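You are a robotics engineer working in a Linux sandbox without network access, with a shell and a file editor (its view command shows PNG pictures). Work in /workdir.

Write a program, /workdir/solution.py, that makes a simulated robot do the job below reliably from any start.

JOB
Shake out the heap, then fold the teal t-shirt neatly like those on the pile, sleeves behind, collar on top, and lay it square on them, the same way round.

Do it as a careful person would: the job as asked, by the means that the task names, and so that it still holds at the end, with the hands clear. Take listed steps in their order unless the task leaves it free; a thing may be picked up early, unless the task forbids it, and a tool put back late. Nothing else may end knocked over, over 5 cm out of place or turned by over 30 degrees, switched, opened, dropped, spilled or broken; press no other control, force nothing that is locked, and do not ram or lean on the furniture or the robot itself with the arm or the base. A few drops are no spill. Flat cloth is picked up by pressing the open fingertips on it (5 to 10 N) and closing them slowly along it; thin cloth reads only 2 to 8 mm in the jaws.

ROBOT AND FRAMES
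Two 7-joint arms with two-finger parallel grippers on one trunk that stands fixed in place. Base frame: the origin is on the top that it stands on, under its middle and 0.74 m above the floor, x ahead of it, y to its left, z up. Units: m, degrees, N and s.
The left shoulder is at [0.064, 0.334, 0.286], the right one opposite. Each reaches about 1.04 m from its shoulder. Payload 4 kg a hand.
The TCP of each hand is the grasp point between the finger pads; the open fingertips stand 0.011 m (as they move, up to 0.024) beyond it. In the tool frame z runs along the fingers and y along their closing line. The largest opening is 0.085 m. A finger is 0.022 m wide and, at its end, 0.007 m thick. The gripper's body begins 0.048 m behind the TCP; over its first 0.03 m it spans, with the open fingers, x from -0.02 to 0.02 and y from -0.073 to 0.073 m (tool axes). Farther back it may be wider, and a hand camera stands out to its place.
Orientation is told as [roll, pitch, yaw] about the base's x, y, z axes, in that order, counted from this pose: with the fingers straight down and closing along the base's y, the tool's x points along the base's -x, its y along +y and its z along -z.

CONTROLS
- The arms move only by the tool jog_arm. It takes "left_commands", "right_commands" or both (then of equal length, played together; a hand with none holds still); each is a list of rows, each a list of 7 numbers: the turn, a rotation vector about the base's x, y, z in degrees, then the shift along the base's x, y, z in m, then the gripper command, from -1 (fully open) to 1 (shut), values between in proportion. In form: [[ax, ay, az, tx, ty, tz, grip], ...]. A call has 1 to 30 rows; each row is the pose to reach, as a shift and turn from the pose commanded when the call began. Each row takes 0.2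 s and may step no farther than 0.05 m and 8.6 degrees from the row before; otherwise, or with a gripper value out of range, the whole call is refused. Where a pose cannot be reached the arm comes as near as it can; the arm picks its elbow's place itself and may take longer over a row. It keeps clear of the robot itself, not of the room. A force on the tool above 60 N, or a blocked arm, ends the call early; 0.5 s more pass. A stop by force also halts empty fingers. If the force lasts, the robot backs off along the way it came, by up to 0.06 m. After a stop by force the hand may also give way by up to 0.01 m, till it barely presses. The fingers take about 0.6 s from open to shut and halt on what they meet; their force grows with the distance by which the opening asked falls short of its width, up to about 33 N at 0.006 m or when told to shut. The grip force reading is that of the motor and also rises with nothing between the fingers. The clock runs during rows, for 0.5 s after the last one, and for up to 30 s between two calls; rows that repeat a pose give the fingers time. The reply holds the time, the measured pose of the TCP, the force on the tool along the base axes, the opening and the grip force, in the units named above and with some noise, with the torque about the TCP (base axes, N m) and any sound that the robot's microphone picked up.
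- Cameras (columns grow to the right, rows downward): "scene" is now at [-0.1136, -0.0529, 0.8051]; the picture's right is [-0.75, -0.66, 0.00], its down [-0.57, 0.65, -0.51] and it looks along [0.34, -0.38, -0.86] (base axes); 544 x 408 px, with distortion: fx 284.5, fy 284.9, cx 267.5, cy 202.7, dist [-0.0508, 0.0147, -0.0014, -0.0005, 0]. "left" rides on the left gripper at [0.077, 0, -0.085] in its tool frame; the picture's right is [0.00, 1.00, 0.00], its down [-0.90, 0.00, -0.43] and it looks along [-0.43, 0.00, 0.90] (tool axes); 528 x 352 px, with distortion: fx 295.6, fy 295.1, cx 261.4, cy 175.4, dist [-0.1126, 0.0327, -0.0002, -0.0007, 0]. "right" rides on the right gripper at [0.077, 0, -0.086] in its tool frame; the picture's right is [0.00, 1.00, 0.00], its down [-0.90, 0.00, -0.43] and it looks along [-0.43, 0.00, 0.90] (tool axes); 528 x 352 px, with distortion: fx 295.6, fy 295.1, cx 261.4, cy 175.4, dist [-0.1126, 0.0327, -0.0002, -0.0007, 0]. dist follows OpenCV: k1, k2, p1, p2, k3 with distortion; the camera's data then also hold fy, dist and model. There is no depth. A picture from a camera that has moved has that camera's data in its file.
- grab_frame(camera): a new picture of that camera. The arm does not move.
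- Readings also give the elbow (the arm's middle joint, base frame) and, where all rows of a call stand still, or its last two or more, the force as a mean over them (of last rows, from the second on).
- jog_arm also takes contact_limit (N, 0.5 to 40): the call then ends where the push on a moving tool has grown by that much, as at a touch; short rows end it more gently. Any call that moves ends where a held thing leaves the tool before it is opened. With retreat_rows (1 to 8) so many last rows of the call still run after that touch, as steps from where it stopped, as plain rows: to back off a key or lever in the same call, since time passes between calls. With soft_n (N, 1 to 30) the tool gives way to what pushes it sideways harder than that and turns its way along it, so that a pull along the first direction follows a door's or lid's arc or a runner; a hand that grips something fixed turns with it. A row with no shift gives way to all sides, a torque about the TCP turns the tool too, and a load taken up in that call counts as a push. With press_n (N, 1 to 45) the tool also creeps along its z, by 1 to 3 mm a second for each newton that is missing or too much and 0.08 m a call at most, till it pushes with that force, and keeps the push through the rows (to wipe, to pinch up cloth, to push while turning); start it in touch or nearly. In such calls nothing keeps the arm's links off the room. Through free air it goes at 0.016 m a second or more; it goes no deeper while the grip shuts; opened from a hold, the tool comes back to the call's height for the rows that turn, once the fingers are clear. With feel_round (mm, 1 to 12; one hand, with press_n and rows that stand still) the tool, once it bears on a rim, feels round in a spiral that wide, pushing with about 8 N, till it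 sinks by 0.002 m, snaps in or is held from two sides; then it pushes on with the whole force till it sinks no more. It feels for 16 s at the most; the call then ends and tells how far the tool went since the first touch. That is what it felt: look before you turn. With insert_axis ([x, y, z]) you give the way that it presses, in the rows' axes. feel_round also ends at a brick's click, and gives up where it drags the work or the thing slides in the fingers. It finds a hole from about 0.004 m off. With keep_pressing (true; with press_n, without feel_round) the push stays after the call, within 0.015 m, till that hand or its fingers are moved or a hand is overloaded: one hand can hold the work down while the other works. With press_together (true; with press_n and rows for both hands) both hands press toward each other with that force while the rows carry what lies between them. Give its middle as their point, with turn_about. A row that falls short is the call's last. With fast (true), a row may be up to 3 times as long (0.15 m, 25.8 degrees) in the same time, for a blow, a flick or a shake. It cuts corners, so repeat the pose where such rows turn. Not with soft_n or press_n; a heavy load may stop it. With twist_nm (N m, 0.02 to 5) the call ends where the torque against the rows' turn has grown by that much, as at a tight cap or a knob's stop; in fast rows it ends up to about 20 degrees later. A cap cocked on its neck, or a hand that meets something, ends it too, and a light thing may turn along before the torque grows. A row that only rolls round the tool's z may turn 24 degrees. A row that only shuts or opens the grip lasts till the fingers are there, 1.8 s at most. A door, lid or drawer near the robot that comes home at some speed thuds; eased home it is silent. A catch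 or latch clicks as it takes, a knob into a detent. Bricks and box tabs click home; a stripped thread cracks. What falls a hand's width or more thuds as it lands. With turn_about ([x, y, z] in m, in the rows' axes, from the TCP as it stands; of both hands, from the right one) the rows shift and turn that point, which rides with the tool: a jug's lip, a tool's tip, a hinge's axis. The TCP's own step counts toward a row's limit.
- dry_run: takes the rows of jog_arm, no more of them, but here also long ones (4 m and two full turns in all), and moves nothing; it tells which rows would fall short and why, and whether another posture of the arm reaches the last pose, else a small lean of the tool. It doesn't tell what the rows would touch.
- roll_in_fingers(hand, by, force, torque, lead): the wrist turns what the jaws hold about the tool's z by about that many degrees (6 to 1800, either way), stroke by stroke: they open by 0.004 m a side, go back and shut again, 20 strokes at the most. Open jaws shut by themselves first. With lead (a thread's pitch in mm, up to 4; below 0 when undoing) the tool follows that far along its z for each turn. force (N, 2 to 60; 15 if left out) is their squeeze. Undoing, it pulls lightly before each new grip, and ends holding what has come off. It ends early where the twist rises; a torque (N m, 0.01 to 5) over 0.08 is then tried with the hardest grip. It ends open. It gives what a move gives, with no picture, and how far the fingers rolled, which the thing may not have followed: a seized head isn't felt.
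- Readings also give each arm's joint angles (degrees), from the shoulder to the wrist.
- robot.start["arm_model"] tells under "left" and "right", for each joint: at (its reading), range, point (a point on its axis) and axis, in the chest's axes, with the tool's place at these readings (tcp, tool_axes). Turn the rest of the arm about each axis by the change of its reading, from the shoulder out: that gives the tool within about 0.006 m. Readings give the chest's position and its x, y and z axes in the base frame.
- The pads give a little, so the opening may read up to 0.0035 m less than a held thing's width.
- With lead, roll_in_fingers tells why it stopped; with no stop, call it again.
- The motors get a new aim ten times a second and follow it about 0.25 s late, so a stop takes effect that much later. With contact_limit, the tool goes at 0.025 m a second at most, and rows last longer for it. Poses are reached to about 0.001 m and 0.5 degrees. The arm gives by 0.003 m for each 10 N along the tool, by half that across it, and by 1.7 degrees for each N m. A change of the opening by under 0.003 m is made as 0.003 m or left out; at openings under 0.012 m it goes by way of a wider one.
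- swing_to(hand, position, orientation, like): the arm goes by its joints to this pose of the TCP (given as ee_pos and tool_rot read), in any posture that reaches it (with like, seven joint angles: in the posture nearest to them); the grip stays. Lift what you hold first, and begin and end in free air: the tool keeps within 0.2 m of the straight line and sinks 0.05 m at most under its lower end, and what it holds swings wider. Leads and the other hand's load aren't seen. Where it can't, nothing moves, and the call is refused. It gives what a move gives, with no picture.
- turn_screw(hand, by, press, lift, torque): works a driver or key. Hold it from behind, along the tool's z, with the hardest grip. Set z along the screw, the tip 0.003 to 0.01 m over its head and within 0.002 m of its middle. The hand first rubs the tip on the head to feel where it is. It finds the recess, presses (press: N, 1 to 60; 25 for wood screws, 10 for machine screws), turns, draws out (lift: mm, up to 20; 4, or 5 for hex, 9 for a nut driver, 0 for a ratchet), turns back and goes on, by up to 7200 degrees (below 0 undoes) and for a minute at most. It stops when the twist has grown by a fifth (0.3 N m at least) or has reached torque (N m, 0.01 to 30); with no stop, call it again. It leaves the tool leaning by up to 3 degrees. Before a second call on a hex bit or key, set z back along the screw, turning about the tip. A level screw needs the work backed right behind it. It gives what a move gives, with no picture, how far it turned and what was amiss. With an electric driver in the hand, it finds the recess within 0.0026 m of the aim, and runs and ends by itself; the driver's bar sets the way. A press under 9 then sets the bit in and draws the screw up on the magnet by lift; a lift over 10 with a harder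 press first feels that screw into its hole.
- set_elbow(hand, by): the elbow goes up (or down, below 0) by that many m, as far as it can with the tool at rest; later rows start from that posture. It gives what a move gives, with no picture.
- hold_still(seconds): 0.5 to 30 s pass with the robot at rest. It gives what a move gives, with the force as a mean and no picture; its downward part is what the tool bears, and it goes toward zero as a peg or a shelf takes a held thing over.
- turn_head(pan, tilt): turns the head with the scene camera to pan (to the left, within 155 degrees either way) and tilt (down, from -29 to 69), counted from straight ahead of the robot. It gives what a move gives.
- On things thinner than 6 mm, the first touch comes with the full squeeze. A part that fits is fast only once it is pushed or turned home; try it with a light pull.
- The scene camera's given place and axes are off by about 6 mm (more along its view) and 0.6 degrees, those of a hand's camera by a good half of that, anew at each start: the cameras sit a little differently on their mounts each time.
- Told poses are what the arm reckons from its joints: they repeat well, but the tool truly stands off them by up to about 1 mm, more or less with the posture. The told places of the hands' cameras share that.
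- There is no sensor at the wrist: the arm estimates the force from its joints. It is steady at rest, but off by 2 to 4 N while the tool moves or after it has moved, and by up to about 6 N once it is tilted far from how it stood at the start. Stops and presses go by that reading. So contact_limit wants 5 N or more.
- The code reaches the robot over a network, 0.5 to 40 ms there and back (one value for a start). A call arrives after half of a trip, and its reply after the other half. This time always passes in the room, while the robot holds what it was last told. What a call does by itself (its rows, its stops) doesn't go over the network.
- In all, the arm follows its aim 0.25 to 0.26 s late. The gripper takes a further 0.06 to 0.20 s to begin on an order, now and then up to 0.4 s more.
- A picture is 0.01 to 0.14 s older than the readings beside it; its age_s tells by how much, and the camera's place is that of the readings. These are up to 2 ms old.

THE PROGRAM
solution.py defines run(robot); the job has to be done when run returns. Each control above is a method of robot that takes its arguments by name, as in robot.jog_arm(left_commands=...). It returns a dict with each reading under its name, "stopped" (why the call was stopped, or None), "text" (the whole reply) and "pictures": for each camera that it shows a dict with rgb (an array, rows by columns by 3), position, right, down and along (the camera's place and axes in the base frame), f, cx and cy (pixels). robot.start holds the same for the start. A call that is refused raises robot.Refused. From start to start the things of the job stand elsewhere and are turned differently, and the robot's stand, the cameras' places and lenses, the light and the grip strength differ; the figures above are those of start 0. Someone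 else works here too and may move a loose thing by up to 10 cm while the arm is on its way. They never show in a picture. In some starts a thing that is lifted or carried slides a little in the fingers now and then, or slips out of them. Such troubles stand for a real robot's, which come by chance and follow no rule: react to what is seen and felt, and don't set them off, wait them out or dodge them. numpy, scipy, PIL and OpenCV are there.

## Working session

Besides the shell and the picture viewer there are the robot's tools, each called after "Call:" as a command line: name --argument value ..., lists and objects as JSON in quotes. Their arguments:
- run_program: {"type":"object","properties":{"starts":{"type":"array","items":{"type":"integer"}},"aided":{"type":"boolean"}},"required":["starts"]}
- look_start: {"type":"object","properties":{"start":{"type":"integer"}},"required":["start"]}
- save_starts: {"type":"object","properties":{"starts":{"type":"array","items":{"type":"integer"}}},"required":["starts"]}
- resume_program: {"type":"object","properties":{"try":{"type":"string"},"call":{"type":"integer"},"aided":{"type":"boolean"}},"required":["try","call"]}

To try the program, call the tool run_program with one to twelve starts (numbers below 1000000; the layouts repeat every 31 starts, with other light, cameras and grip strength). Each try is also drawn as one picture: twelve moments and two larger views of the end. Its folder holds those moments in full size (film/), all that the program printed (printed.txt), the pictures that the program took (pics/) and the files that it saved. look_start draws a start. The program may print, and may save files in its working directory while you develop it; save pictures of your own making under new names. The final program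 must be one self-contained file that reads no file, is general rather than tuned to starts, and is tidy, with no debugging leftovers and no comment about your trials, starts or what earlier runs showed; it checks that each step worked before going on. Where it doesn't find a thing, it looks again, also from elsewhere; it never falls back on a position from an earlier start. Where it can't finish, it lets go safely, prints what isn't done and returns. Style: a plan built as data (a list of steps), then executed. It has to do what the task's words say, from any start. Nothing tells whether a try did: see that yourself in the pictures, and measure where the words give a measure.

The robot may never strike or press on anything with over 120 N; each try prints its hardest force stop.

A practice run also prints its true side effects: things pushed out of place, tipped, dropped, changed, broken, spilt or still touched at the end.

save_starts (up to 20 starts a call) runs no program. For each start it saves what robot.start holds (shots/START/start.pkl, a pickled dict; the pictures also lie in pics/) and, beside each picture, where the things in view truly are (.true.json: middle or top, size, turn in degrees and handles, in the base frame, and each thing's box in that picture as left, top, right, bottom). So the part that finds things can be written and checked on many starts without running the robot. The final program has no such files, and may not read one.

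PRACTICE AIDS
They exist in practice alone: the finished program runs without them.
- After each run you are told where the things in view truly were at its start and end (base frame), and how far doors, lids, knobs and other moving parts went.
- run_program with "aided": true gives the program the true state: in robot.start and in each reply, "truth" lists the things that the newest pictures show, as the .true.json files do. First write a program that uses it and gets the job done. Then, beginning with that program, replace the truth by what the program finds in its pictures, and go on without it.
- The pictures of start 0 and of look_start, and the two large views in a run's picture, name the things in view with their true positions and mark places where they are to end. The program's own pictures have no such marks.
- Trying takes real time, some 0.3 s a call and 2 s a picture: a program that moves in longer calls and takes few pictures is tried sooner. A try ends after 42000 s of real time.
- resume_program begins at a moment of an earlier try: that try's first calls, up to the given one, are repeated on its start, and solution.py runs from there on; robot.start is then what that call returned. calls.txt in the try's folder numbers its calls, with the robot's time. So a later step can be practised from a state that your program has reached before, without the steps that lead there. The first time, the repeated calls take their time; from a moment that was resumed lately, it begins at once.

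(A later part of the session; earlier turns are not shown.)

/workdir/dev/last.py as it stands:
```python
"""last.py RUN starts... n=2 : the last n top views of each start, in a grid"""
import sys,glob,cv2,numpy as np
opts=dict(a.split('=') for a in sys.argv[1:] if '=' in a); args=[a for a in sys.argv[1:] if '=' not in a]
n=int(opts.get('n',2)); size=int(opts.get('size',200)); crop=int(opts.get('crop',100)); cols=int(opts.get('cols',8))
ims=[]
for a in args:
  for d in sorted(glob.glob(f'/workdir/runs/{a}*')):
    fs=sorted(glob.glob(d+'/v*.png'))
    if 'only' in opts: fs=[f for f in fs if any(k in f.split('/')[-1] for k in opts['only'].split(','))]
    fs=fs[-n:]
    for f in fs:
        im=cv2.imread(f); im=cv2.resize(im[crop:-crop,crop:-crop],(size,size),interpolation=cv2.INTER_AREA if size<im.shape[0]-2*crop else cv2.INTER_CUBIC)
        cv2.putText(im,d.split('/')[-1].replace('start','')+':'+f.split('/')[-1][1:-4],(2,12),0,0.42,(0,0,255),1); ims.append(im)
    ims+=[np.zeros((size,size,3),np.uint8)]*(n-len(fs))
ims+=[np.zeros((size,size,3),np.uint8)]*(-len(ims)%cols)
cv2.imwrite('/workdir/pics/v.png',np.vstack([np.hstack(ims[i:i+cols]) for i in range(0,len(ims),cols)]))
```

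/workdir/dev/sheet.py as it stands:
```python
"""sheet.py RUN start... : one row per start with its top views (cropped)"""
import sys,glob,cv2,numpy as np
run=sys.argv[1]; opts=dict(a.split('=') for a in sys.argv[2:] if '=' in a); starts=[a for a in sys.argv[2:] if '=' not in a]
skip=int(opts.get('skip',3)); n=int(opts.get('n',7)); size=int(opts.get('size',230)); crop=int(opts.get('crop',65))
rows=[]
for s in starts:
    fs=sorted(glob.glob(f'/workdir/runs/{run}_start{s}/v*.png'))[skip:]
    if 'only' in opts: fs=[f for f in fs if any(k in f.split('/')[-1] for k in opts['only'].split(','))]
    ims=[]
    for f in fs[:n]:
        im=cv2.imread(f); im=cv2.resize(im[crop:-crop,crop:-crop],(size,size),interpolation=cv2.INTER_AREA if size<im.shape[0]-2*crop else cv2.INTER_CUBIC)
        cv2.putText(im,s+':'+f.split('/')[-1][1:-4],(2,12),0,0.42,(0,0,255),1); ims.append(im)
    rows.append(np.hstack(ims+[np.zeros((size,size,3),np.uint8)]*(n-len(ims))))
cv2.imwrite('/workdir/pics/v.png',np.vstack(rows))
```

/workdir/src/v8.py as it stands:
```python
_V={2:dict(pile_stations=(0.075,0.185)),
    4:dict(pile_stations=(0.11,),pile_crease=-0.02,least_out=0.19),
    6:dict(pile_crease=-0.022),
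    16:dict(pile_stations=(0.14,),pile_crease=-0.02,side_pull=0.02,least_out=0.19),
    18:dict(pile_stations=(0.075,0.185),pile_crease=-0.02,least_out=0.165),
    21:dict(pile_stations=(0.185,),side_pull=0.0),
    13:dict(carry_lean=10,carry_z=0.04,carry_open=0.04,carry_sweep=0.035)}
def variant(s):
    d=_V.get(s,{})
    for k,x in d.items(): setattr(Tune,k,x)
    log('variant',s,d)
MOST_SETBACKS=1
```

Call:
run_program --starts '[124,125,126,128,129,130,137,140,142,143,145,150]' --aided true

```text
start 124: the program ran to its end; ended at 347 s after 122 calls; force stops 0; side effects: none; picture: runs/020_start124/film.png
truly, at the start (base frame, m): teal t-shirt middle [0.439, -0.367, 0.031], its own corners (two of the hem, then the upper outer ends) [[0.467, -0.294, 0.001], [0.444, -0.363, 0.002], [0.326, -0.368, 0.001], [0.531, -0.352, 0.001]], the middle of its top edge [0.38, -0.432, 0.005], 21% lying open; folded teal t-shirt middle [0.241, -0.564, 0.031], turned 128.0 degrees; folded teal t-shirt middle [0.233, -0.552, 0.01], turned 125.0 degrees
truly, at the end (base frame, m): teal t-shirt middle [0.268, -0.545, 0.053], its own corners (two of the hem, then the upper outer ends) [[0.227, -0.623, 0.054], [0.178, -0.565, 0.052], [0.252, -0.547, 0.051], [0.306, -0.587, 0.055]], the middle of its top edge [0.194, -0.628, 0.043], 29% lying open; folded teal t-shirt middle [0.246, -0.572, 0.031], turned 132.0 degrees; folded teal t-shirt middle [0.246, -0.56, 0.01], turned 132.0 degrees

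start 125: the program ran to its end; ended at 326 s after 121 calls; force stops 0; side effects: none; picture: runs/020_start125/film.png
truly, at the start (base frame, m): teal t-shirt middle [0.184, 0.133, 0.031], its own corners (two of the hem, then the upper outer ends) [[0.118, 0.176, 0.001], [0.181, 0.139, 0.002], [0.162, 0.022, 0.001], [0.188, 0.226, 0.001]], the middle of its top edge [0.236, 0.062, 0.005], 20% lying open; folded teal t-shirt middle [0.358, -0.109, 0.031], turned -137.0 degrees; folded teal t-shirt middle [0.35, -0.116, 0.01], turned -140.0 degrees
truly, at the end (base frame, m): teal t-shirt middle [0.354, -0.116, 0.048], its own corners (two of the hem, then the upper outer ends) [[0.48, -0.125, 0.05], [0.321, -0.273, 0.002], [0.326, -0.143, 0.047], [0.373, -0.067, 0.056]], the middle of its top edge [0.449, -0.189, 0.044], 36% lying open

start 126: the program ran to its end; ended at 352 s after 133 calls; force stops 0; side effects: none; picture: runs/020_start126/film.png
truly, at the start (base frame, m): teal t-shirt middle [0.195, 0.06, 0.031], its own corners (two of the hem, then the upper outer ends) [[0.121, 0.085, 0.001], [0.191, 0.065, 0.002], [0.202, -0.053, 0.001], [0.176, 0.151, 0.001]], the middle of its top edge [0.263, 0.005, 0.005], 21% lying open; folded teal t-shirt middle [0.382, -0.15, 0.031], turned -138.0 degrees; folded teal t-shirt middle [0.372, -0.157, 0.01], turned -140.0 degrees
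truly, at the end (base frame, m): teal t-shirt middle [0.39, -0.15, 0.053], its own corners (two of the hem, then the upper outer ends) [[0.539, -0.103, 0.002], [0.429, -0.201, 0.059], [0.384, -0.173, 0.066], [0.393, -0.113, 0.054]], the middle of its top edge [0.457, -0.244, 0.034], 31% lying open; folded teal t-shirt middle [0.381, -0.152, 0.031], turned -136.0 degrees

start 128: the program ran to its end; ended at 238 s after 86 calls; force stops 0; side effects: none; picture: runs/020_start128/film.png
truly, at the start (base frame, m): teal t-shirt middle [0.252, 0.08, 0.031], its own corners (two of the hem, then the upper outer ends) [[0.186, 0.121, 0.001], [0.249, 0.086, 0.002], [0.232, -0.031, 0.001], [0.254, 0.173, 0.001]], the middle of its top edge [0.306, 0.011, 0.005], 21% lying open; folded teal t-shirt middle [0.4, -0.13, 0.031], turned -128.0 degrees; folded teal t-shirt middle [0.399, -0.134, 0.01], turned -131.0 degrees
truly, at the end (base frame, m): teal t-shirt middle [0.393, -0.135, 0.054], its own corners (two of the hem, then the upper outer ends) [[0.457, -0.178, 0.051], [0.436, -0.193, 0.051], [0.401, -0.135, 0.053], [0.385, -0.062, 0.053]], the middle of its top edge [0.495, -0.169, 0.053], 27% lying open

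start 129: the program ran to its end; ended at 299 s after 107 calls; force stops 0; side effects: none; picture: runs/020_start129/film.png
truly, at the start (base frame, m): teal t-shirt middle [0.587, 0.054, 0.031], its own corners (two of the hem, then the upper outer ends) [[0.573, 0.131, 0.001], [0.589, 0.06, 0.002], [0.491, -0.006, 0.001], [0.657, 0.115, 0.001]], the middle of its top edge [0.571, -0.033, 0.005], 21% lying open; folded teal t-shirt middle [0.596, -0.239, 0.031], turned 180.0 degrees; folded teal t-shirt middle [0.587, -0.238, 0.01], turned 177.0 degrees
truly, at the end (base frame, m): teal t-shirt middle [0.612, -0.204, 0.054], its own corners (two of the hem, then the upper outer ends) [[0.667, -0.288, 0.045], [0.569, -0.275, 0.058], [0.567, -0.187, 0.052], [0.624, -0.179, 0.046]], the middle of its top edge [0.632, -0.327, 0.044], 31% lying open; folded teal t-shirt middle [0.596, -0.239, 0.031], turned 180.0 degrees; folded teal t-shirt middle [0.587, -0.238, 0.01], turned 177.0 degrees

start 130: the program ran to its end; ended at 231 s after 86 calls; force stops 0; side effects: none; picture: runs/020_start130/film.png
truly, at the start (base frame, m): teal t-shirt middle [0.16, 0.148, 0.031], its own corners (two of the hem, then the upper outer ends) [[0.095, 0.19, 0.001], [0.158, 0.153, 0.002], [0.138, 0.037, 0.001], [0.164, 0.241, 0.001]], the middle of its top edge [0.213, 0.077, 0.005], 21% lying open; folded teal t-shirt middle [0.395, -0.071, 0.031], turned -136.0 degrees; folded teal t-shirt middle [0.388, -0.077, 0.01], turned -138.0 degrees
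truly, at the end (base frame, m): teal t-shirt middle [0.328, 0.004, 0.027], its own corners (two of the hem, then the upper outer ends) [[0.546, -0.058, 0.002], [0.439, -0.111, 0.055], [0.248, -0.015, 0.03], [0.314, 0.069, 0.012]], the middle of its top edge [0.191, 0.13, 0.002], 50% lying open; folded teal t-shirt middle [0.398, -0.068, 0.031], turned -136.0 degrees; folded teal t-shirt middle [0.39, -0.074, 0.01], turned -138.0 degrees
Giving up, as the left hand caught no cloth. Not done: tuck in what sticks out; fold it in half, collar on top; have the pile within reach of both hands; see that it has the pile's size; lay it square on the pile; see that it lies square on the pile; leave the pile where it stood; take the hands away

start 137: the program ran to its end; ended at 306 s after 110 calls; force stops 0; side effects: none; picture: runs/020_start137/film.png
truly, at the start (base frame, m): teal t-shirt middle [0.509, 0.074, 0.031], its own corners (two of the hem, then the upper outer ends) [[0.5, 0.151, 0.001], [0.511, 0.079, 0.002], [0.409, 0.02, 0.001], [0.583, 0.13, 0.001]], the middle of its top edge [0.488, -0.012, 0.005], 20% lying open; folded teal t-shirt middle [0.578, -0.238, 0.031], turned -179.0 degrees; folded teal t-shirt middle [0.569, -0.237, 0.01], turned 178.0 degrees
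truly, at the end (base frame, m): teal t-shirt middle [0.586, -0.23, 0.057], its own corners (two of the hem, then the upper outer ends) [[0.631, -0.319, 0.043], [0.526, -0.293, 0.045], [0.558, -0.202, 0.051], [0.569, -0.241, 0.062]], the middle of its top edge [0.591, -0.346, 0.043], 30% lying open; folded teal t-shirt middle [0.578, -0.238, 0.031], turned -179.0 degrees; folded teal t-shirt middle [0.569, -0.237, 0.01], turned 178.0 degrees

start 140: the program ran to its end; ended at 268 s after 95 calls; force stops 0; side effects: none; picture: runs/020_start140/film.png
truly, at the start (base frame, m): teal t-shirt middle [0.142, 0.108, 0.031], its own corners (two of the hem, then the upper outer ends) [[0.086, 0.162, 0.001], [0.141, 0.114, 0.002], [0.099, 0.003, 0.001], [0.164, 0.198, 0.001]], the middle of its top edge [0.179, 0.028, 0.005], 20% lying open; folded teal t-shirt middle [0.372, -0.097, 0.031], turned -142.0 degrees; folded teal t-shirt middle [0.36, -0.106, 0.01], turned -145.0 degrees
truly, at the end (base frame, m): teal t-shirt middle [0.379, -0.113, 0.057], its own corners (two of the hem, then the upper outer ends) [[0.441, -0.152, 0.051], [0.405, -0.219, 0.066], [0.353, -0.072, 0.055], [0.438, -0.075, 0.061]], the middle of its top edge [0.433, -0.198, 0.054], 26% lying open

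start 142: the program ran to its end; ended at 254 s after 91 calls; force stops 0; side effects: none; picture: runs/020_start142/film.png
truly, at the start (base frame, m): teal t-shirt middle [0.152, 0.143, 0.031], its own corners (two of the hem, then the upper outer ends) [[0.082, 0.178, 0.001], [0.149, 0.148, 0.002], [0.141, 0.03, 0.001], [0.146, 0.235, 0.001]], the middle of its top edge [0.21, 0.077, 0.005], 21% lying open; folded teal t-shirt middle [0.385, -0.098, 0.031], turned -137.0 degrees; folded teal t-shirt middle [0.377, -0.104, 0.01], turned -139.0 degrees
truly, at the end (base frame, m): teal t-shirt middle [0.303, -0.008, 0.031], its own corners (two of the hem, then the upper outer ends) [[0.517, -0.076, 0.002], [0.425, -0.135, 0.057], [0.17, 0.078, 0.012], [0.299, 0.07, 0.023]], the middle of its top edge [0.182, 0.125, 0.002], 47% lying open; folded teal t-shirt middle [0.385, -0.098, 0.031], turned -137.0 degrees; folded teal t-shirt middle [0.377, -0.104, 0.01], turned -139.0 degrees
Giving up, as the left hand caught no cloth. Not done: tuck in what sticks out; fold it in half, collar on top; have the pile within reach of both hands; see that it has the pile's size; lay it square on the pile; see that it lies square on the pile; leave the pile where it stood; take the hands away

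start 143: the program ran to its end; ended at 376 s after 122 calls; force stops 0; side effects: none; picture: runs/020_start143/film.png
truly, at the start (base frame, m): teal t-shirt middle [0.424, -0.28, 0.031], its own corners (two of the hem, then the upper outer ends) [[0.483, -0.229, 0.001], [0.429, -0.279, 0.002], [0.323, -0.228, 0.001], [0.512, -0.309, 0.001]], the middle of its top edge [0.341, -0.31, 0.005], 20% lying open; folded teal t-shirt middle [0.223, -0.47, 0.031], turned 131.0 degrees; folded teal t-shirt middle [0.216, -0.46, 0.01], turned 128.0 degrees
truly, at the end (base frame, m): teal t-shirt middle [0.242, -0.395, 0.041], its own corners (two of the hem, then the upper outer ends) [[0.181, -0.251, 0.013], [0.254, -0.244, 0.01], [0.226, -0.43, 0.043], [0.355, -0.454, 0.044]], the middle of its top edge [0.167, -0.517, 0.043], 38% lying open; folded teal t-shirt middle [0.221, -0.476, 0.031], turned 134.0 degrees; folded teal t-shirt middle [0.215, -0.469, 0.01], turned 132.0 degrees

start 145: the program ran to its end; ended at 328 s after 119 calls; force stops 0; side effects: none; picture: runs/020_start145/film.png
truly, at the start (base frame, m): teal t-shirt middle [0.167, 0.1, 0.031], its own corners (two of the hem, then the upper outer ends) [[0.094, 0.129, 0.001], [0.163, 0.105, 0.002], [0.168, -0.013, 0.001], [0.152, 0.192, 0.001]], the middle of its top edge [0.232, 0.041, 0.005], 21% lying open; folded teal t-shirt middle [0.397, -0.119, 0.031], turned -124.0 degrees; folded teal t-shirt middle [0.397, -0.122, 0.01], turned -127.0 degrees
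truly, at the end (base frame, m): teal t-shirt middle [0.393, -0.123, 0.047], its own corners (two of the hem, then the upper outer ends) [[0.554, -0.091, 0.002], [0.39, -0.305, 0.002], [0.313, -0.149, 0.064], [0.382, -0.053, 0.055]], the middle of its top edge [0.516, -0.15, 0.051], 37% lying open

start 150: the program ran to its end; ended at 319 s after 123 calls; force stops 0; side effects: none; picture: runs/020_start150/film.png
truly, at the start (base frame, m): teal t-shirt middle [0.157, 0.122, 0.031], its own corners (two of the hem, then the upper outer ends) [[0.12, 0.19, 0.001], [0.157, 0.128, 0.002], [0.084, 0.035, 0.001], [0.205, 0.201, 0.001]], the middle of its top edge [0.168, 0.034, 0.005], 20% lying open; folded teal t-shirt middle [0.349, -0.104, 0.031], turned -127.0 degrees; folded teal t-shirt middle [0.348, -0.108, 0.01], turned -130.0 degrees
truly, at the end (base frame, m): teal t-shirt middle [0.366, -0.103, 0.049], its own corners (two of the hem, then the upper outer ends) [[0.534, -0.065, 0.002], [0.437, -0.201, 0.058], [0.342, -0.078, 0.055], [0.38, -0.032, 0.056]], the middle of its top edge [0.436, -0.177, 0.058], 33% lying open
```

```bash
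cd /workdir; python3 dev/sheet.py 020 125 126 128 130 140 142 145 150 skip=3 n=8 size=200; cp pics/v.png pics/v_a.png;  python3 dev/sheet.py 020 129 137 124 143 skip=3 n=10 size=180 crop=80; cp pics/v.png pics/v_b.png
```

```text
(no output)
```

View /workdir/pics/v_a.png

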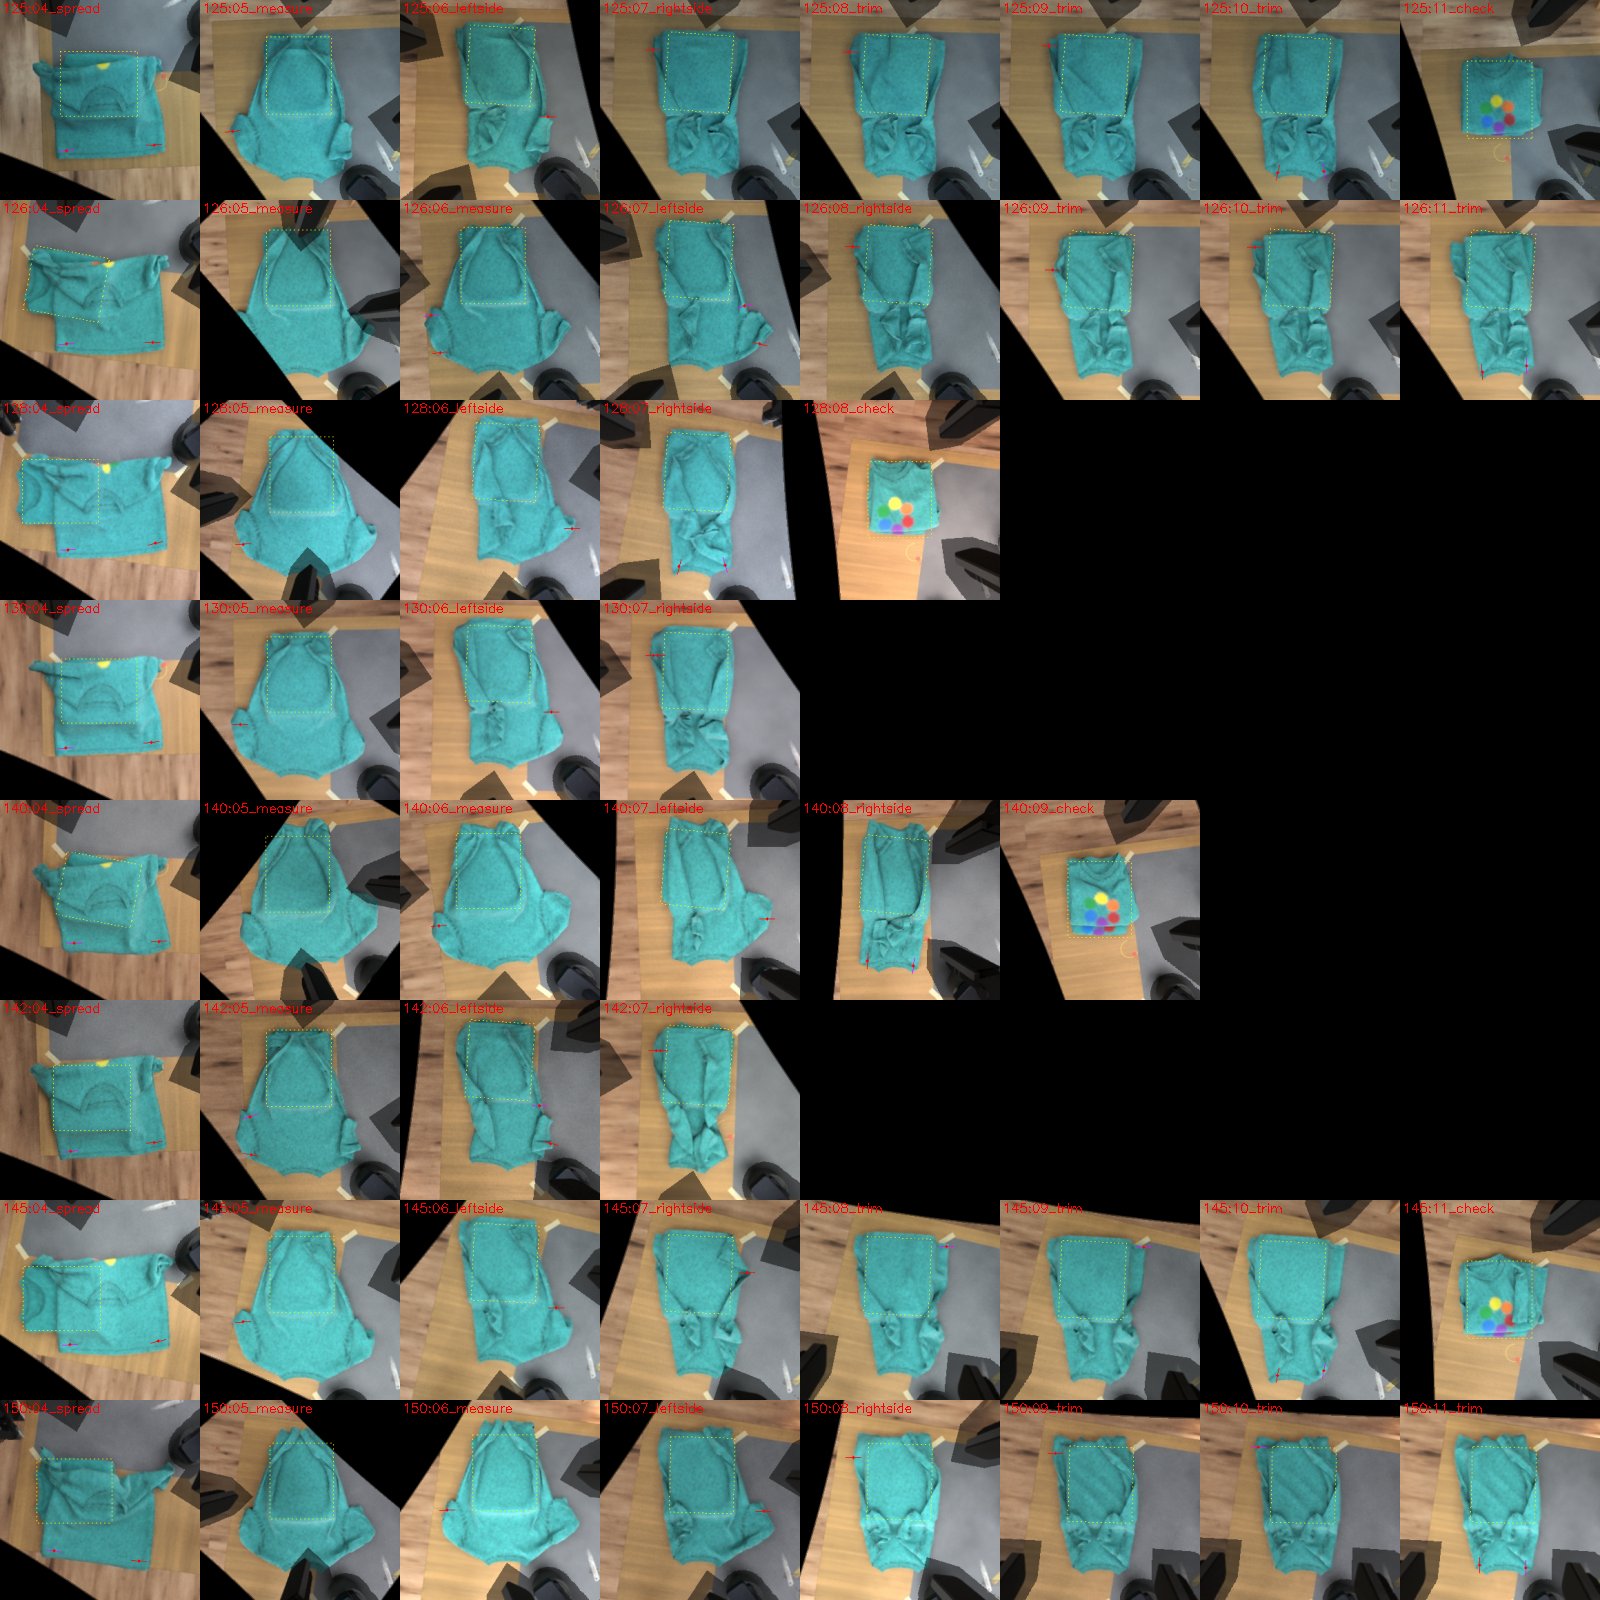

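View /workdir/pics/v_b.png

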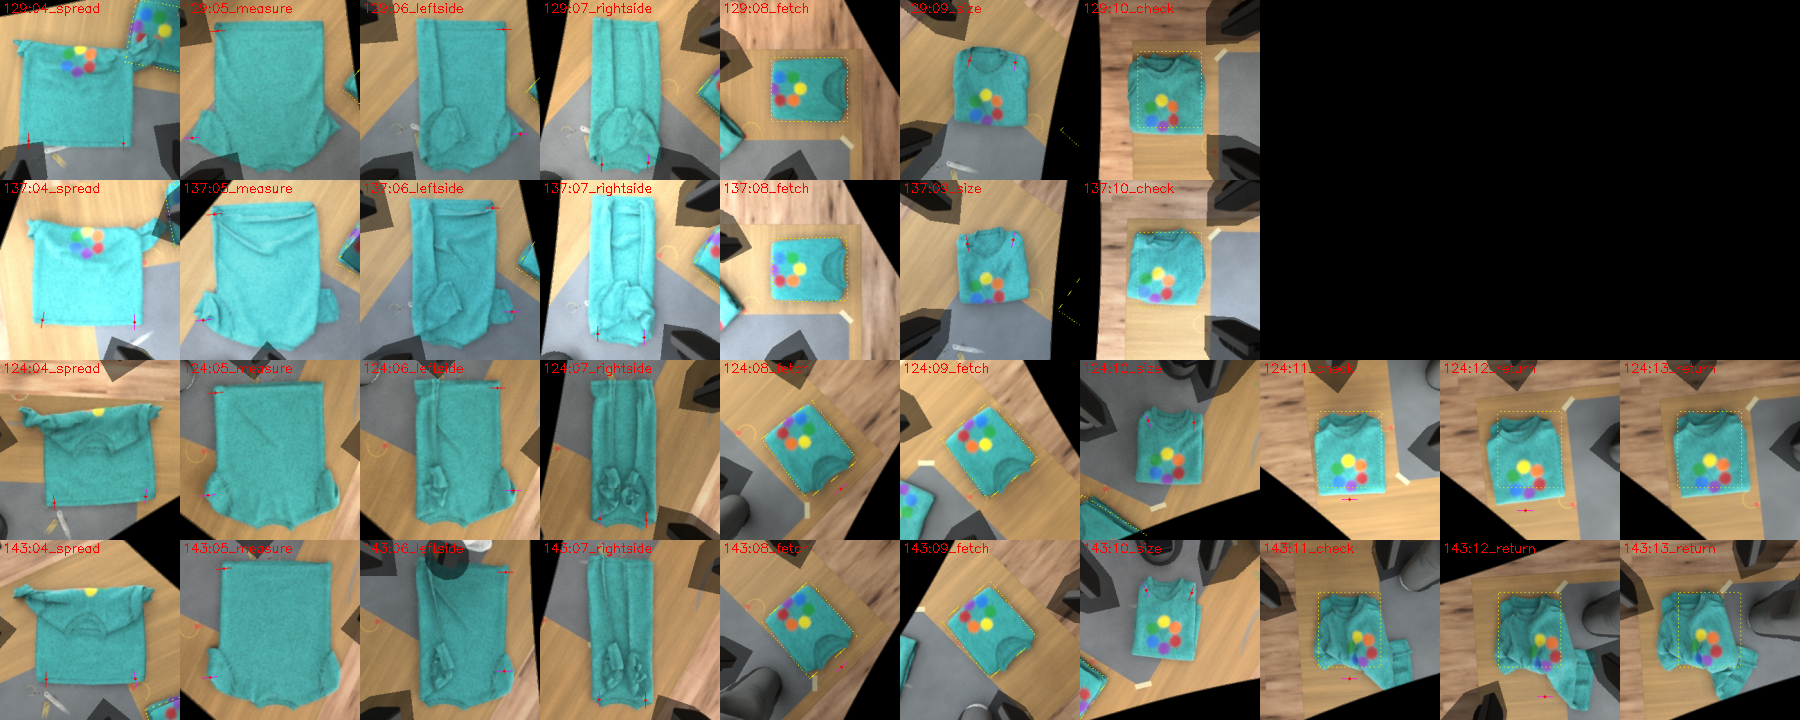

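```bash
cd /workdir; for s in 129 137 124 143; do echo == $s; sed -n '/STEP left side/,$p' runs/020_start$s/log.txt | grep -v "shift\|look\|STEP\|elbow off\|swing_to" | cut -c14-400; done; grep -h felt runs/020*/log.txt | awk '{print $4}' | xargs; python3 dev/last.py 020_start129 020_start137 020_start124 020_start143 020_start128 020_start140 only=size,check n=2 size=400 crop=115 cols=4
```

```text
== 129
   route 0.0 r at [0.121, 0.12] yaw 42 lean 0/35 l at [0.406, 0.261] yaw 42 lean 0/35
   pinched l w0.0023 g20 z0.026 F[1.8, -0.3, 7.9] r w0.0023 g20 z0.026 F[1.1, -0.8, 6.5]
   truth own [[0.482, 0.212, 0.01], [0.606, 0.059, 0.021], [0.403, -0.184, 0.001], [0.289, -0.086, 0.018]] neck [0.195, -0.113, 0.002] top 0.037 open 0.73
   outline s -0.003 0.442 0.03:-114/92 0.06:-146/100 0.12:-200/98 0.18:-156/98 0.24:-148/100 0.30:-150/100 0.36:-150/104 0.40:-150/105
   route 0.0 r at [0.408, -0.194] yaw 42 lean 0/35 l at [0.599, 0.045] yaw 42 lean 0/35
   pinched l w0.0023 g20 z0.026 F[1.2, -0.1, 6.3] r w0.0023 g20 z0.026 F[-1.9, -1.7, 7.4]
   truth own [[0.505, 0.204, 0.009], [0.537, 0.134, 0.016], [0.287, -0.063, 0.018], [0.293, -0.081, 0.015]] neck [0.2, -0.108, 0.002] top 0.039 open 0.58
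   outline s -0.0 0.447 0.03:-99/93 0.06:-105/101 0.12:-99/99 0.18:-105/95 0.24:-103/95 0.30:-101/93 0.36:-99/91 0.40:-97/91
   outline s -0.0 0.448 0.03:-94/98 0.06:-100/106 0.12:-94/104 0.18:-100/100 0.24:-98/100 0.30:-96/98 0.36:-94/96 0.40:-93/95
   outline s -0.0 0.448 0.03:-94/98 0.06:-100/106 0.12:-94/104 0.18:-100/100 0.24:-98/100 0.30:-96/98 0.36:-94/96 0.40:-93/95
   outline s 0.0 0.446 0.03:-98/94 0.06:-104/103 0.12:-97/101 0.18:-102/98 0.24:-99/99 0.30:-97/98 0.36:-94/96 0.40:-92/97
   route 6.8 l at [0.172, -0.061] yaw 312 lean 18/22 r at [0.264, -0.158] yaw 312 lean 12/22
   pinched l w0.0032 g18 z0.028 F[1.1, 1.0, 7.9] r w0.0023 g20 z0.028 F[-0.6, 2.0, 8.2]
   truth own [[0.51, 0.196, 0.005], [0.548, 0.122, 0.008], [0.465, 0.065, 0.014], [0.462, 0.086, 0.005]] neck [0.545, 0.196, 0.01] top 0.044 open 0.31
   box [0.6, -0.235] -89.982 0.22 0.184 sticks 0.0
   pile [0.6, -0.235] -89.982 0.22 0.184 0.037
   truth own [[0.51, 0.196, 0.005], [0.548, 0.122, 0.008], [0.465, 0.065, 0.014], [0.462, 0.086, 0.005]] neck [0.545, 0.196, 0.01] top 0.044 open 0.31 corners [[0.454, -0.038, 0.014], [0.592, 0.091, 0.021], [0.48, 0.243, 0.019], [0.33, 0.116, 0.016]]
   box [0.468, 0.108] 38.618 0.225 0.217 sticks 0.0
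   route 30.6 l at [0.484, 0.205] yaw 114 lean 12/40 r at [0.566, 0.101] yaw 129 lean 18/48
   pinched l w0.0061 g16 z0.033 F[2.0, 1.0, 8.1] r w0.0072 g12 z0.034 F[-1.2, -2.7, 6.1]
   truth own [[0.667, -0.288, 0.045], [0.569, -0.275, 0.058], [0.567, -0.187, 0.052], [0.624, -0.179, 0.046]] neck [0.632, -0.327, 0.044] top 0.083 open 0.31 corners [[0.709, -0.317, 0.052], [0.711, -0.119, 0.045], [0.507, -0.113, 0.069], [0.515, -0.297, 0.054]]
   RESULT (np.float64(0.02799514175127228), (np.float64(-0.005758074445674336), np.float64(0.021383785429657624)), np.float64(2.0), np.float32(0.15742844))
END
== 137
   route 0.0 r at [0.142, 0.114] yaw 36 lean 0/35 l at [0.421, 0.245] yaw 36 lean 0/35
   pinched l w0.0029 g43 z0.026 F[1.9, -1.7, 7.5] r w0.0029 g43 z0.027 F[0.4, -1.1, 6.5]
   truth own [[0.485, 0.189, 0.004], [0.589, 0.038, 0.015], [0.343, -0.207, 0.003], [0.285, -0.069, 0.011]] neck [0.177, -0.097, 0.002] top 0.032 open 0.69
   outline s 0.004 0.436 0.03:-86/88 0.06:-117/100 0.12:-188/105 0.18:-144/104 0.24:-136/102 0.30:-138/102 0.36:-137/104 0.40:-134/106
   route 0.0 r at [0.372, -0.197] yaw 36 lean 0/35 l at [0.579, 0.026] yaw 36 lean 0/35
   pinched l w0.0023 g43 z0.026 F[-0.7, 2.2, 7.8] r w0.0023 g42 z0.026 F[-2.2, 0.6, 7.9]
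   truth own [[0.499, 0.178, 0.004], [0.535, 0.104, 0.019], [0.245, -0.059, 0.02], [0.285, -0.068, 0.01]] neck [0.178, -0.097, 0.003] top 0.04 open 0.55
   outline s 0.009 0.445 0.03:-79/79 0.06:-86/96 0.12:-88/103 0.18:-87/100 0.24:-91/97 0.30:-91/95 0.36:-89/93 0.40:-90/91
   outline s 0.0 0.435 0.03:-90/86 0.06:-93/92 0.12:-91/96 0.18:-93/95 0.24:-94/94 0.30:-93/93 0.36:-92/91 0.40:-88/89
   outline s 0.0 0.435 0.03:-90/86 0.06:-93/92 0.12:-91/96 0.18:-93/95 0.24:-94/94 0.30:-93/93 0.36:-92/91 0.40:-88/89
   outline s 0.0 0.435 0.03:-90/85 0.06:-94/91 0.12:-91/95 0.18:-94/94 0.24:-95/93 0.30:-94/92 0.36:-92/91 0.40:-88/88
   route 9.6 l at [0.167, -0.027] yaw 305 lean 6/12 r at [0.238, -0.141] yaw 305 lean 24/35
   regrip l w0.0039 g14 z0.031 F[0.2, -0.3, -0.2] r w0.0029 g43 z0.030 F[1.0, -0.9, 7.2]
   pinched l w0.0039 g14 z0.031 F[0.2, -0.3, -0.2] r w0.0029 g43 z0.030 F[1.0, -0.9, 7.2]
   truth own [[0.515, 0.185, 0.004], [0.567, 0.108, 0.004], [0.463, 0.088, 0.008], [0.497, 0.086, 0.015]] neck [0.553, 0.178, 0.006] top 0.04 open 0.28
   box [0.574, -0.236] -88.863 0.217 0.183 sticks 0.0
   pile [0.574, -0.236] -88.863 0.217 0.183 0.038
   truth own [[0.515, 0.185, 0.004], [0.567, 0.108, 0.004], [0.463, 0.088, 0.008], [0.497, 0.086, 0.015]] neck [0.553, 0.178, 0.006] top 0.04 open 0.28 corners [[0.46, -0.037, 0.022], [0.6, 0.099, 0.017], [0.495, 0.237, 0.002], [0.335, 0.114, 0.012]]
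   box [0.476, 0.1] 40.322 0.216 0.204 sticks 0.0
   route 22.6 l at [0.485, 0.194] yaw 130 lean 12/43 r at [0.571, 0.094] yaw 115 lean 18/35
   regrip l w0.0081 g35 z0.034 F[-0.7, -0.2, 7.8] r w0.0068 g42 z0.037 F[-0.9, -1.2, 3.6]
   pinched l w0.0081 g35 z0.034 F[-0.7, -0.2, 7.8] r w0.0068 g42 z0.037 F[-0.9, -1.2, 3.6]
   truth own [[0.631, -0.319, 0.043], [0.526, -0.293, 0.045], [0.558, -0.202, 0.051], [0.569, -0.241, 0.062]] neck [0.591, -0.346, 0.043] top 0.088 open 0.3 corners [[0.668, -0.335, 0.068], [0.697, -0.154, 0.062], [0.498, -0.137, 0.053], [0.496, -0.322, 0.043]]
   RESULT (np.float64(0.03070252627643727), (np.float64(0.015203765346374165), np.float64(0.029453062222767286)), np.float64(-6.0), np.float32(0.13004111))
END
== 124
   route 5.5 r at [0.419, -0.379] yaw 341 lean 0/35 l at [0.153, -0.246] yaw 341 lean 18/43
   pinched l w0.0028 g28 z0.028 F[-0.5, 2.3, 9.2] r w0.0025 g29 z0.029 F[3.4, 0.7, 7.6]
   truth own [[0.16, -0.139, 0.017], [0.224, 0.035, 0.006], [0.533, -0.044, 0.003], [0.452, -0.248, 0.011]] neck [0.564, -0.244, 0.002] top 0.032 open 0.71
   outline s 0.005 0.433 0.03:-95/102 0.06:-167/103 0.12:-181/102 0.18:-141/103 0.24:-139/105 0.30:-139/105 0.36:-137/101 0.40:-137/107
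   route 1.8 r at [0.538, -0.032] yaw 341 lean 0/46 l at [0.245, 0.021] yaw 341 lean 0/24
   pinched l w0.0025 g29 z0.026 F[-2.0, -2.4, 7.0] r w0.0039 g29 z0.028 F[-0.9, -1.6, 8.4]
   truth own [[0.162, -0.127, 0.016], [0.189, -0.065, 0.021], [0.484, -0.183, 0.017], [0.449, -0.247, 0.012]] neck [0.568, -0.231, 0.002] top 0.033 open 0.54
   outline s 0.005 0.436 0.03:-90/94 0.06:-89/95 0.12:-87/95 0.18:-87/93 0.24:-89/95 0.30:-89/95 0.36:-89/91 0.40:-82/95
   outline s 0.0 0.431 0.03:-98/88 0.06:-95/89 0.12:-92/89 0.18:-91/91 0.24:-92/92 0.30:-91/93 0.36:-89/88 0.40:-81/97
   outline s 0.0 0.431 0.03:-98/88 0.06:-95/89 0.12:-92/89 0.18:-91/91 0.24:-92/92 0.30:-91/93 0.36:-89/88 0.40:-81/97
   outline s -0.0 0.431 0.03:-95/91 0.06:-93/91 0.12:-90/91 0.18:-90/92 0.24:-91/93 0.30:-92/93 0.36:-89/88 0.40:-82/96
   route 8.8 r at [0.53, -0.291] yaw 251 lean 0/50 l at [0.578, -0.166] yaw 431 lean 12/18
   pinched l w0.0039 g29 z0.029 F[-2.4, 1.2, 7.3] r w0.0039 g18 z0.028 F[-1.0, 1.3, 7.3]
   truth own [[0.158, -0.109, 0.011], [0.183, -0.049, 0.009], [0.235, -0.11, 0.01], [0.22, -0.171, 0.015]] neck [0.144, -0.084, 0.002] top 0.038 open 0.28
   box [0.243, -0.56] -141.618 0.219 0.184 sticks 0.0
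   pile [0.243, -0.56] -141.618 0.219 0.184 0.041
   route 0.0 r at [0.129, -0.65] yaw -142 lean 25/25
   truth own [[0.158, -0.109, 0.011], [0.183, -0.049, 0.009], [0.235, -0.11, 0.01], [0.22, -0.171, 0.015]] neck [0.144, -0.084, 0.002] top 0.038 open 0.28
   box [0.431, -0.407] -141.188 0.219 0.185 sticks 0.0
   pile [0.431, -0.407] -141.188 0.219 0.185 0.041
   truth own [[0.158, -0.109, 0.011], [0.183, -0.049, 0.009], [0.235, -0.11, 0.01], [0.22, -0.171, 0.015]] neck [0.144, -0.084, 0.002] top 0.038 open 0.28 corners [[0.12, -0.164, 0.006], [0.295, -0.244, 0.007], [0.369, -0.07, 0.016], [0.181, 0.001, 0.02]]
   box [0.237, -0.116] 158.65 0.219 0.195 sticks 0.001
   route 29.7 r at [0.148, -0.152] yaw 279 lean 12/31 l at [0.196, -0.029] yaw 249 lean 30/35
   pinched l w0.0084 g21 z0.032 F[-1.3, -1.4, 8.7] r w0.0084 g12 z0.033 F[3.7, 0.7, 7.6]
   truth own [[0.409, -0.46, 0.054], [0.364, -0.4, 0.052], [0.439, -0.386, 0.051], [0.49, -0.428, 0.055]] neck [0.376, -0.463, 0.043] top 0.077 open 0.29 corners [[0.448, -0.513, 0.047], [0.59, -0.391, 0.047], [0.467, -0.247, 0.046], [0.312, -0.401, 0.056]]
   RESULT (np.float64(0.020415868125052652), (np.float64(-0.00460525836107901), np.float64(0.005549017519139067)), np.float64(8.0), np.float32(0.1531206))
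   route 0.0 r at [0.543, -0.316] yaw 39 lean 25/25
   truth own [[0.245, -0.617, 0.054], [0.195, -0.56, 0.052], [0.269, -0.541, 0.051], [0.323, -0.578, 0.055]] neck [0.213, -0.622, 0.043] top 0.077 open 0.29 corners [[0.144, -0.565, 0.056], [0.289, -0.666, 0.047], [0.419, -0.534, 0.047], [0.285, -0.4, 0.043]]
   route 0.0 r at [0.386, -0.458] yaw 39 lean 25/25
   truth own [[0.227, -0.623, 0.054], [0.178, -0.565, 0.052], [0.252, -0.547, 0.051], [0.306, -0.587, 0.055]] neck [0.194, -0.628, 0.043] top 0.077 open 0.29 corners [[0.127, -0.569, 0.056], [0.269, -0.673, 0.046], [0.403, -0.545, 0.047], [0.272, -0.407, 0.043]]
END
== 143
   route 0.9 r at [0.442, -0.29] yaw 345 lean 0/35 l at [0.16, -0.147] yaw 345 lean 6/36
   pinched l w0.0028 g22 z0.027 F[0.6, 3.1, 7.7] r w0.0036 g22 z0.029 F[0.0, 2.4, 6.2]
   truth own [[0.151, -0.083, 0.012], [0.235, 0.139, 0.008], [0.535, 0.03, 0.001], [0.453, -0.116, 0.02]] neck [0.583, -0.136, 0.002] top 0.033 open 0.73
   outline s -0.001 0.443 0.03:-127/98 0.06:-164/99 0.12:-168/98 0.18:-145/99 0.24:-149/103 0.30:-151/103 0.36:-153/109 0.40:-155/111
   route 0.7 r at [0.531, 0.049] yaw 345 lean 0/35 l at [0.256, 0.125] yaw 345 lean 0/29
   pinched l w0.0028 g22 z0.026 F[-1.3, -0.8, 7.3] r w0.0064 g12 z0.029 F[1.0, -0.6, 6.2]
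   truth own [[0.158, -0.063, 0.017], [0.2, 0.003, 0.017], [0.519, -0.039, 0.012], [0.455, -0.11, 0.019]] neck [0.589, -0.12, 0.002] top 0.035 open 0.53
   outline s 0.007 0.45 0.03:-91/79 0.06:-91/83 0.12:-87/83 0.18:-89/85 0.24:-91/89 0.30:-89/93 0.36:-91/95 0.40:-91/97
   outline s -0.0 0.445 0.03:-88/84 0.06:-88/86 0.12:-85/85 0.18:-88/86 0.24:-92/90 0.30:-91/91 0.36:-94/93 0.40:-95/93
   outline s -0.0 0.445 0.03:-88/84 0.06:-88/86 0.12:-85/85 0.18:-88/86 0.24:-92/90 0.30:-91/91 0.36:-94/93 0.40:-95/93
   outline s -0.0 0.446 0.03:-87/85 0.06:-87/87 0.12:-85/85 0.18:-88/86 0.24:-91/90 0.30:-91/91 0.36:-94/93 0.40:-95/93
   route 6.0 r at [0.553, -0.172] yaw 257 lean 6/35 l at [0.589, -0.042] yaw 437 lean 0/22
   pinched l w0.0067 g13 z0.028 F[-1.5, 2.7, 7.5] r w0.0039 g22 z0.029 F[-0.7, 1.7, 6.4]
   truth own [[0.135, -0.046, 0.011], [0.186, 0.005, 0.008], [0.219, 0.041, 0.009], [0.22, -0.06, 0.015]] neck [0.114, -0.005, 0.002] top 0.031 open 0.29
   box [0.224, -0.466] -140.043 0.215 0.182 sticks 0.0
   pile [0.224, -0.466] -140.043 0.215 0.182 0.043
   route 6.8 r at [0.115, -0.557] yaw 40 lean 25/43
   truth own [[0.135, -0.046, 0.011], [0.186, 0.005, 0.008], [0.219, 0.041, 0.009], [0.22, -0.06, 0.015]] neck [0.114, -0.005, 0.002] top 0.031 open 0.29
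   box [0.333, -0.375] -138.938 0.215 0.182 sticks 0.0
   pile [0.333, -0.375] -138.938 0.215 0.182 0.043
   truth own [[0.135, -0.046, 0.011], [0.186, 0.005, 0.008], [0.219, 0.041, 0.009], [0.22, -0.06, 0.015]] neck [0.114, -0.005, 0.002] top 0.031 open 0.29 corners [[0.098, -0.074, 0.006], [0.299, -0.147, 0.013], [0.359, 0.02, 0.008], [0.143, 0.081, 0.011]]
   box [0.222, -0.031] 163.028 0.234 0.191 sticks 0.0
   route 50.9 r at [0.129, -0.072] yaw 283 lean 0/33 l at [0.167, 0.055] yaw 238 lean 18/22
   pinched l w0.0081 g21 z0.030 F[3.1, 0.9, 7.6] r w0.0028 g22 z0.032 F[0.9, 0.6, 6.0]
   truth own [[0.249, -0.182, 0.013], [0.306, -0.141, 0.01], [0.336, -0.331, 0.043], [0.464, -0.361, 0.044]] neck [0.272, -0.414, 0.043] top 0.083 open 0.4 corners [[0.304, -0.46, 0.043], [0.466, -0.395, 0.04], [0.359, -0.081, 0.013], [0.252, -0.172, 0.012]]
   RESULT (np.float64(0.0891110336629759), (np.float64(0.0037562149988400045), np.float64(-0.017088305109020985)), np.float64(14.0), np.float32(0.21506666))
   route 0.0 r at [0.441, -0.282] yaw 41 lean 25/25
   truth own [[0.17, -0.246, 0.013], [0.234, -0.218, 0.01], [0.234, -0.418, 0.043], [0.362, -0.446, 0.044]] neck [0.172, -0.503, 0.043] top 0.083 open 0.4 corners [[0.132, -0.509, 0.043], [0.359, -0.49, 0.04], [0.301, -0.171, 0.002], [0.152, -0.262, 0.003]]
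   route 0.0 r at [0.345, -0.307] yaw 41 lean 25/25
   truth own [[0.181, -0.251, 0.013], [0.254, -0.244, 0.01], [0.226, -0.43, 0.043], [0.355, -0.454, 0.044]] neck [0.167, -0.517, 0.043] top 0.083 open 0.38 corners [[0.127, -0.523, 0.043], [0.353, -0.498, 0.04], [0.323, -0.225, 0.012], [0.15, -0.272, 0.002]]
END
0.041 0.038 0.038 0.037 0.037 0.037 0.038 0.038 0.038 0.043 0.037 0.037
```

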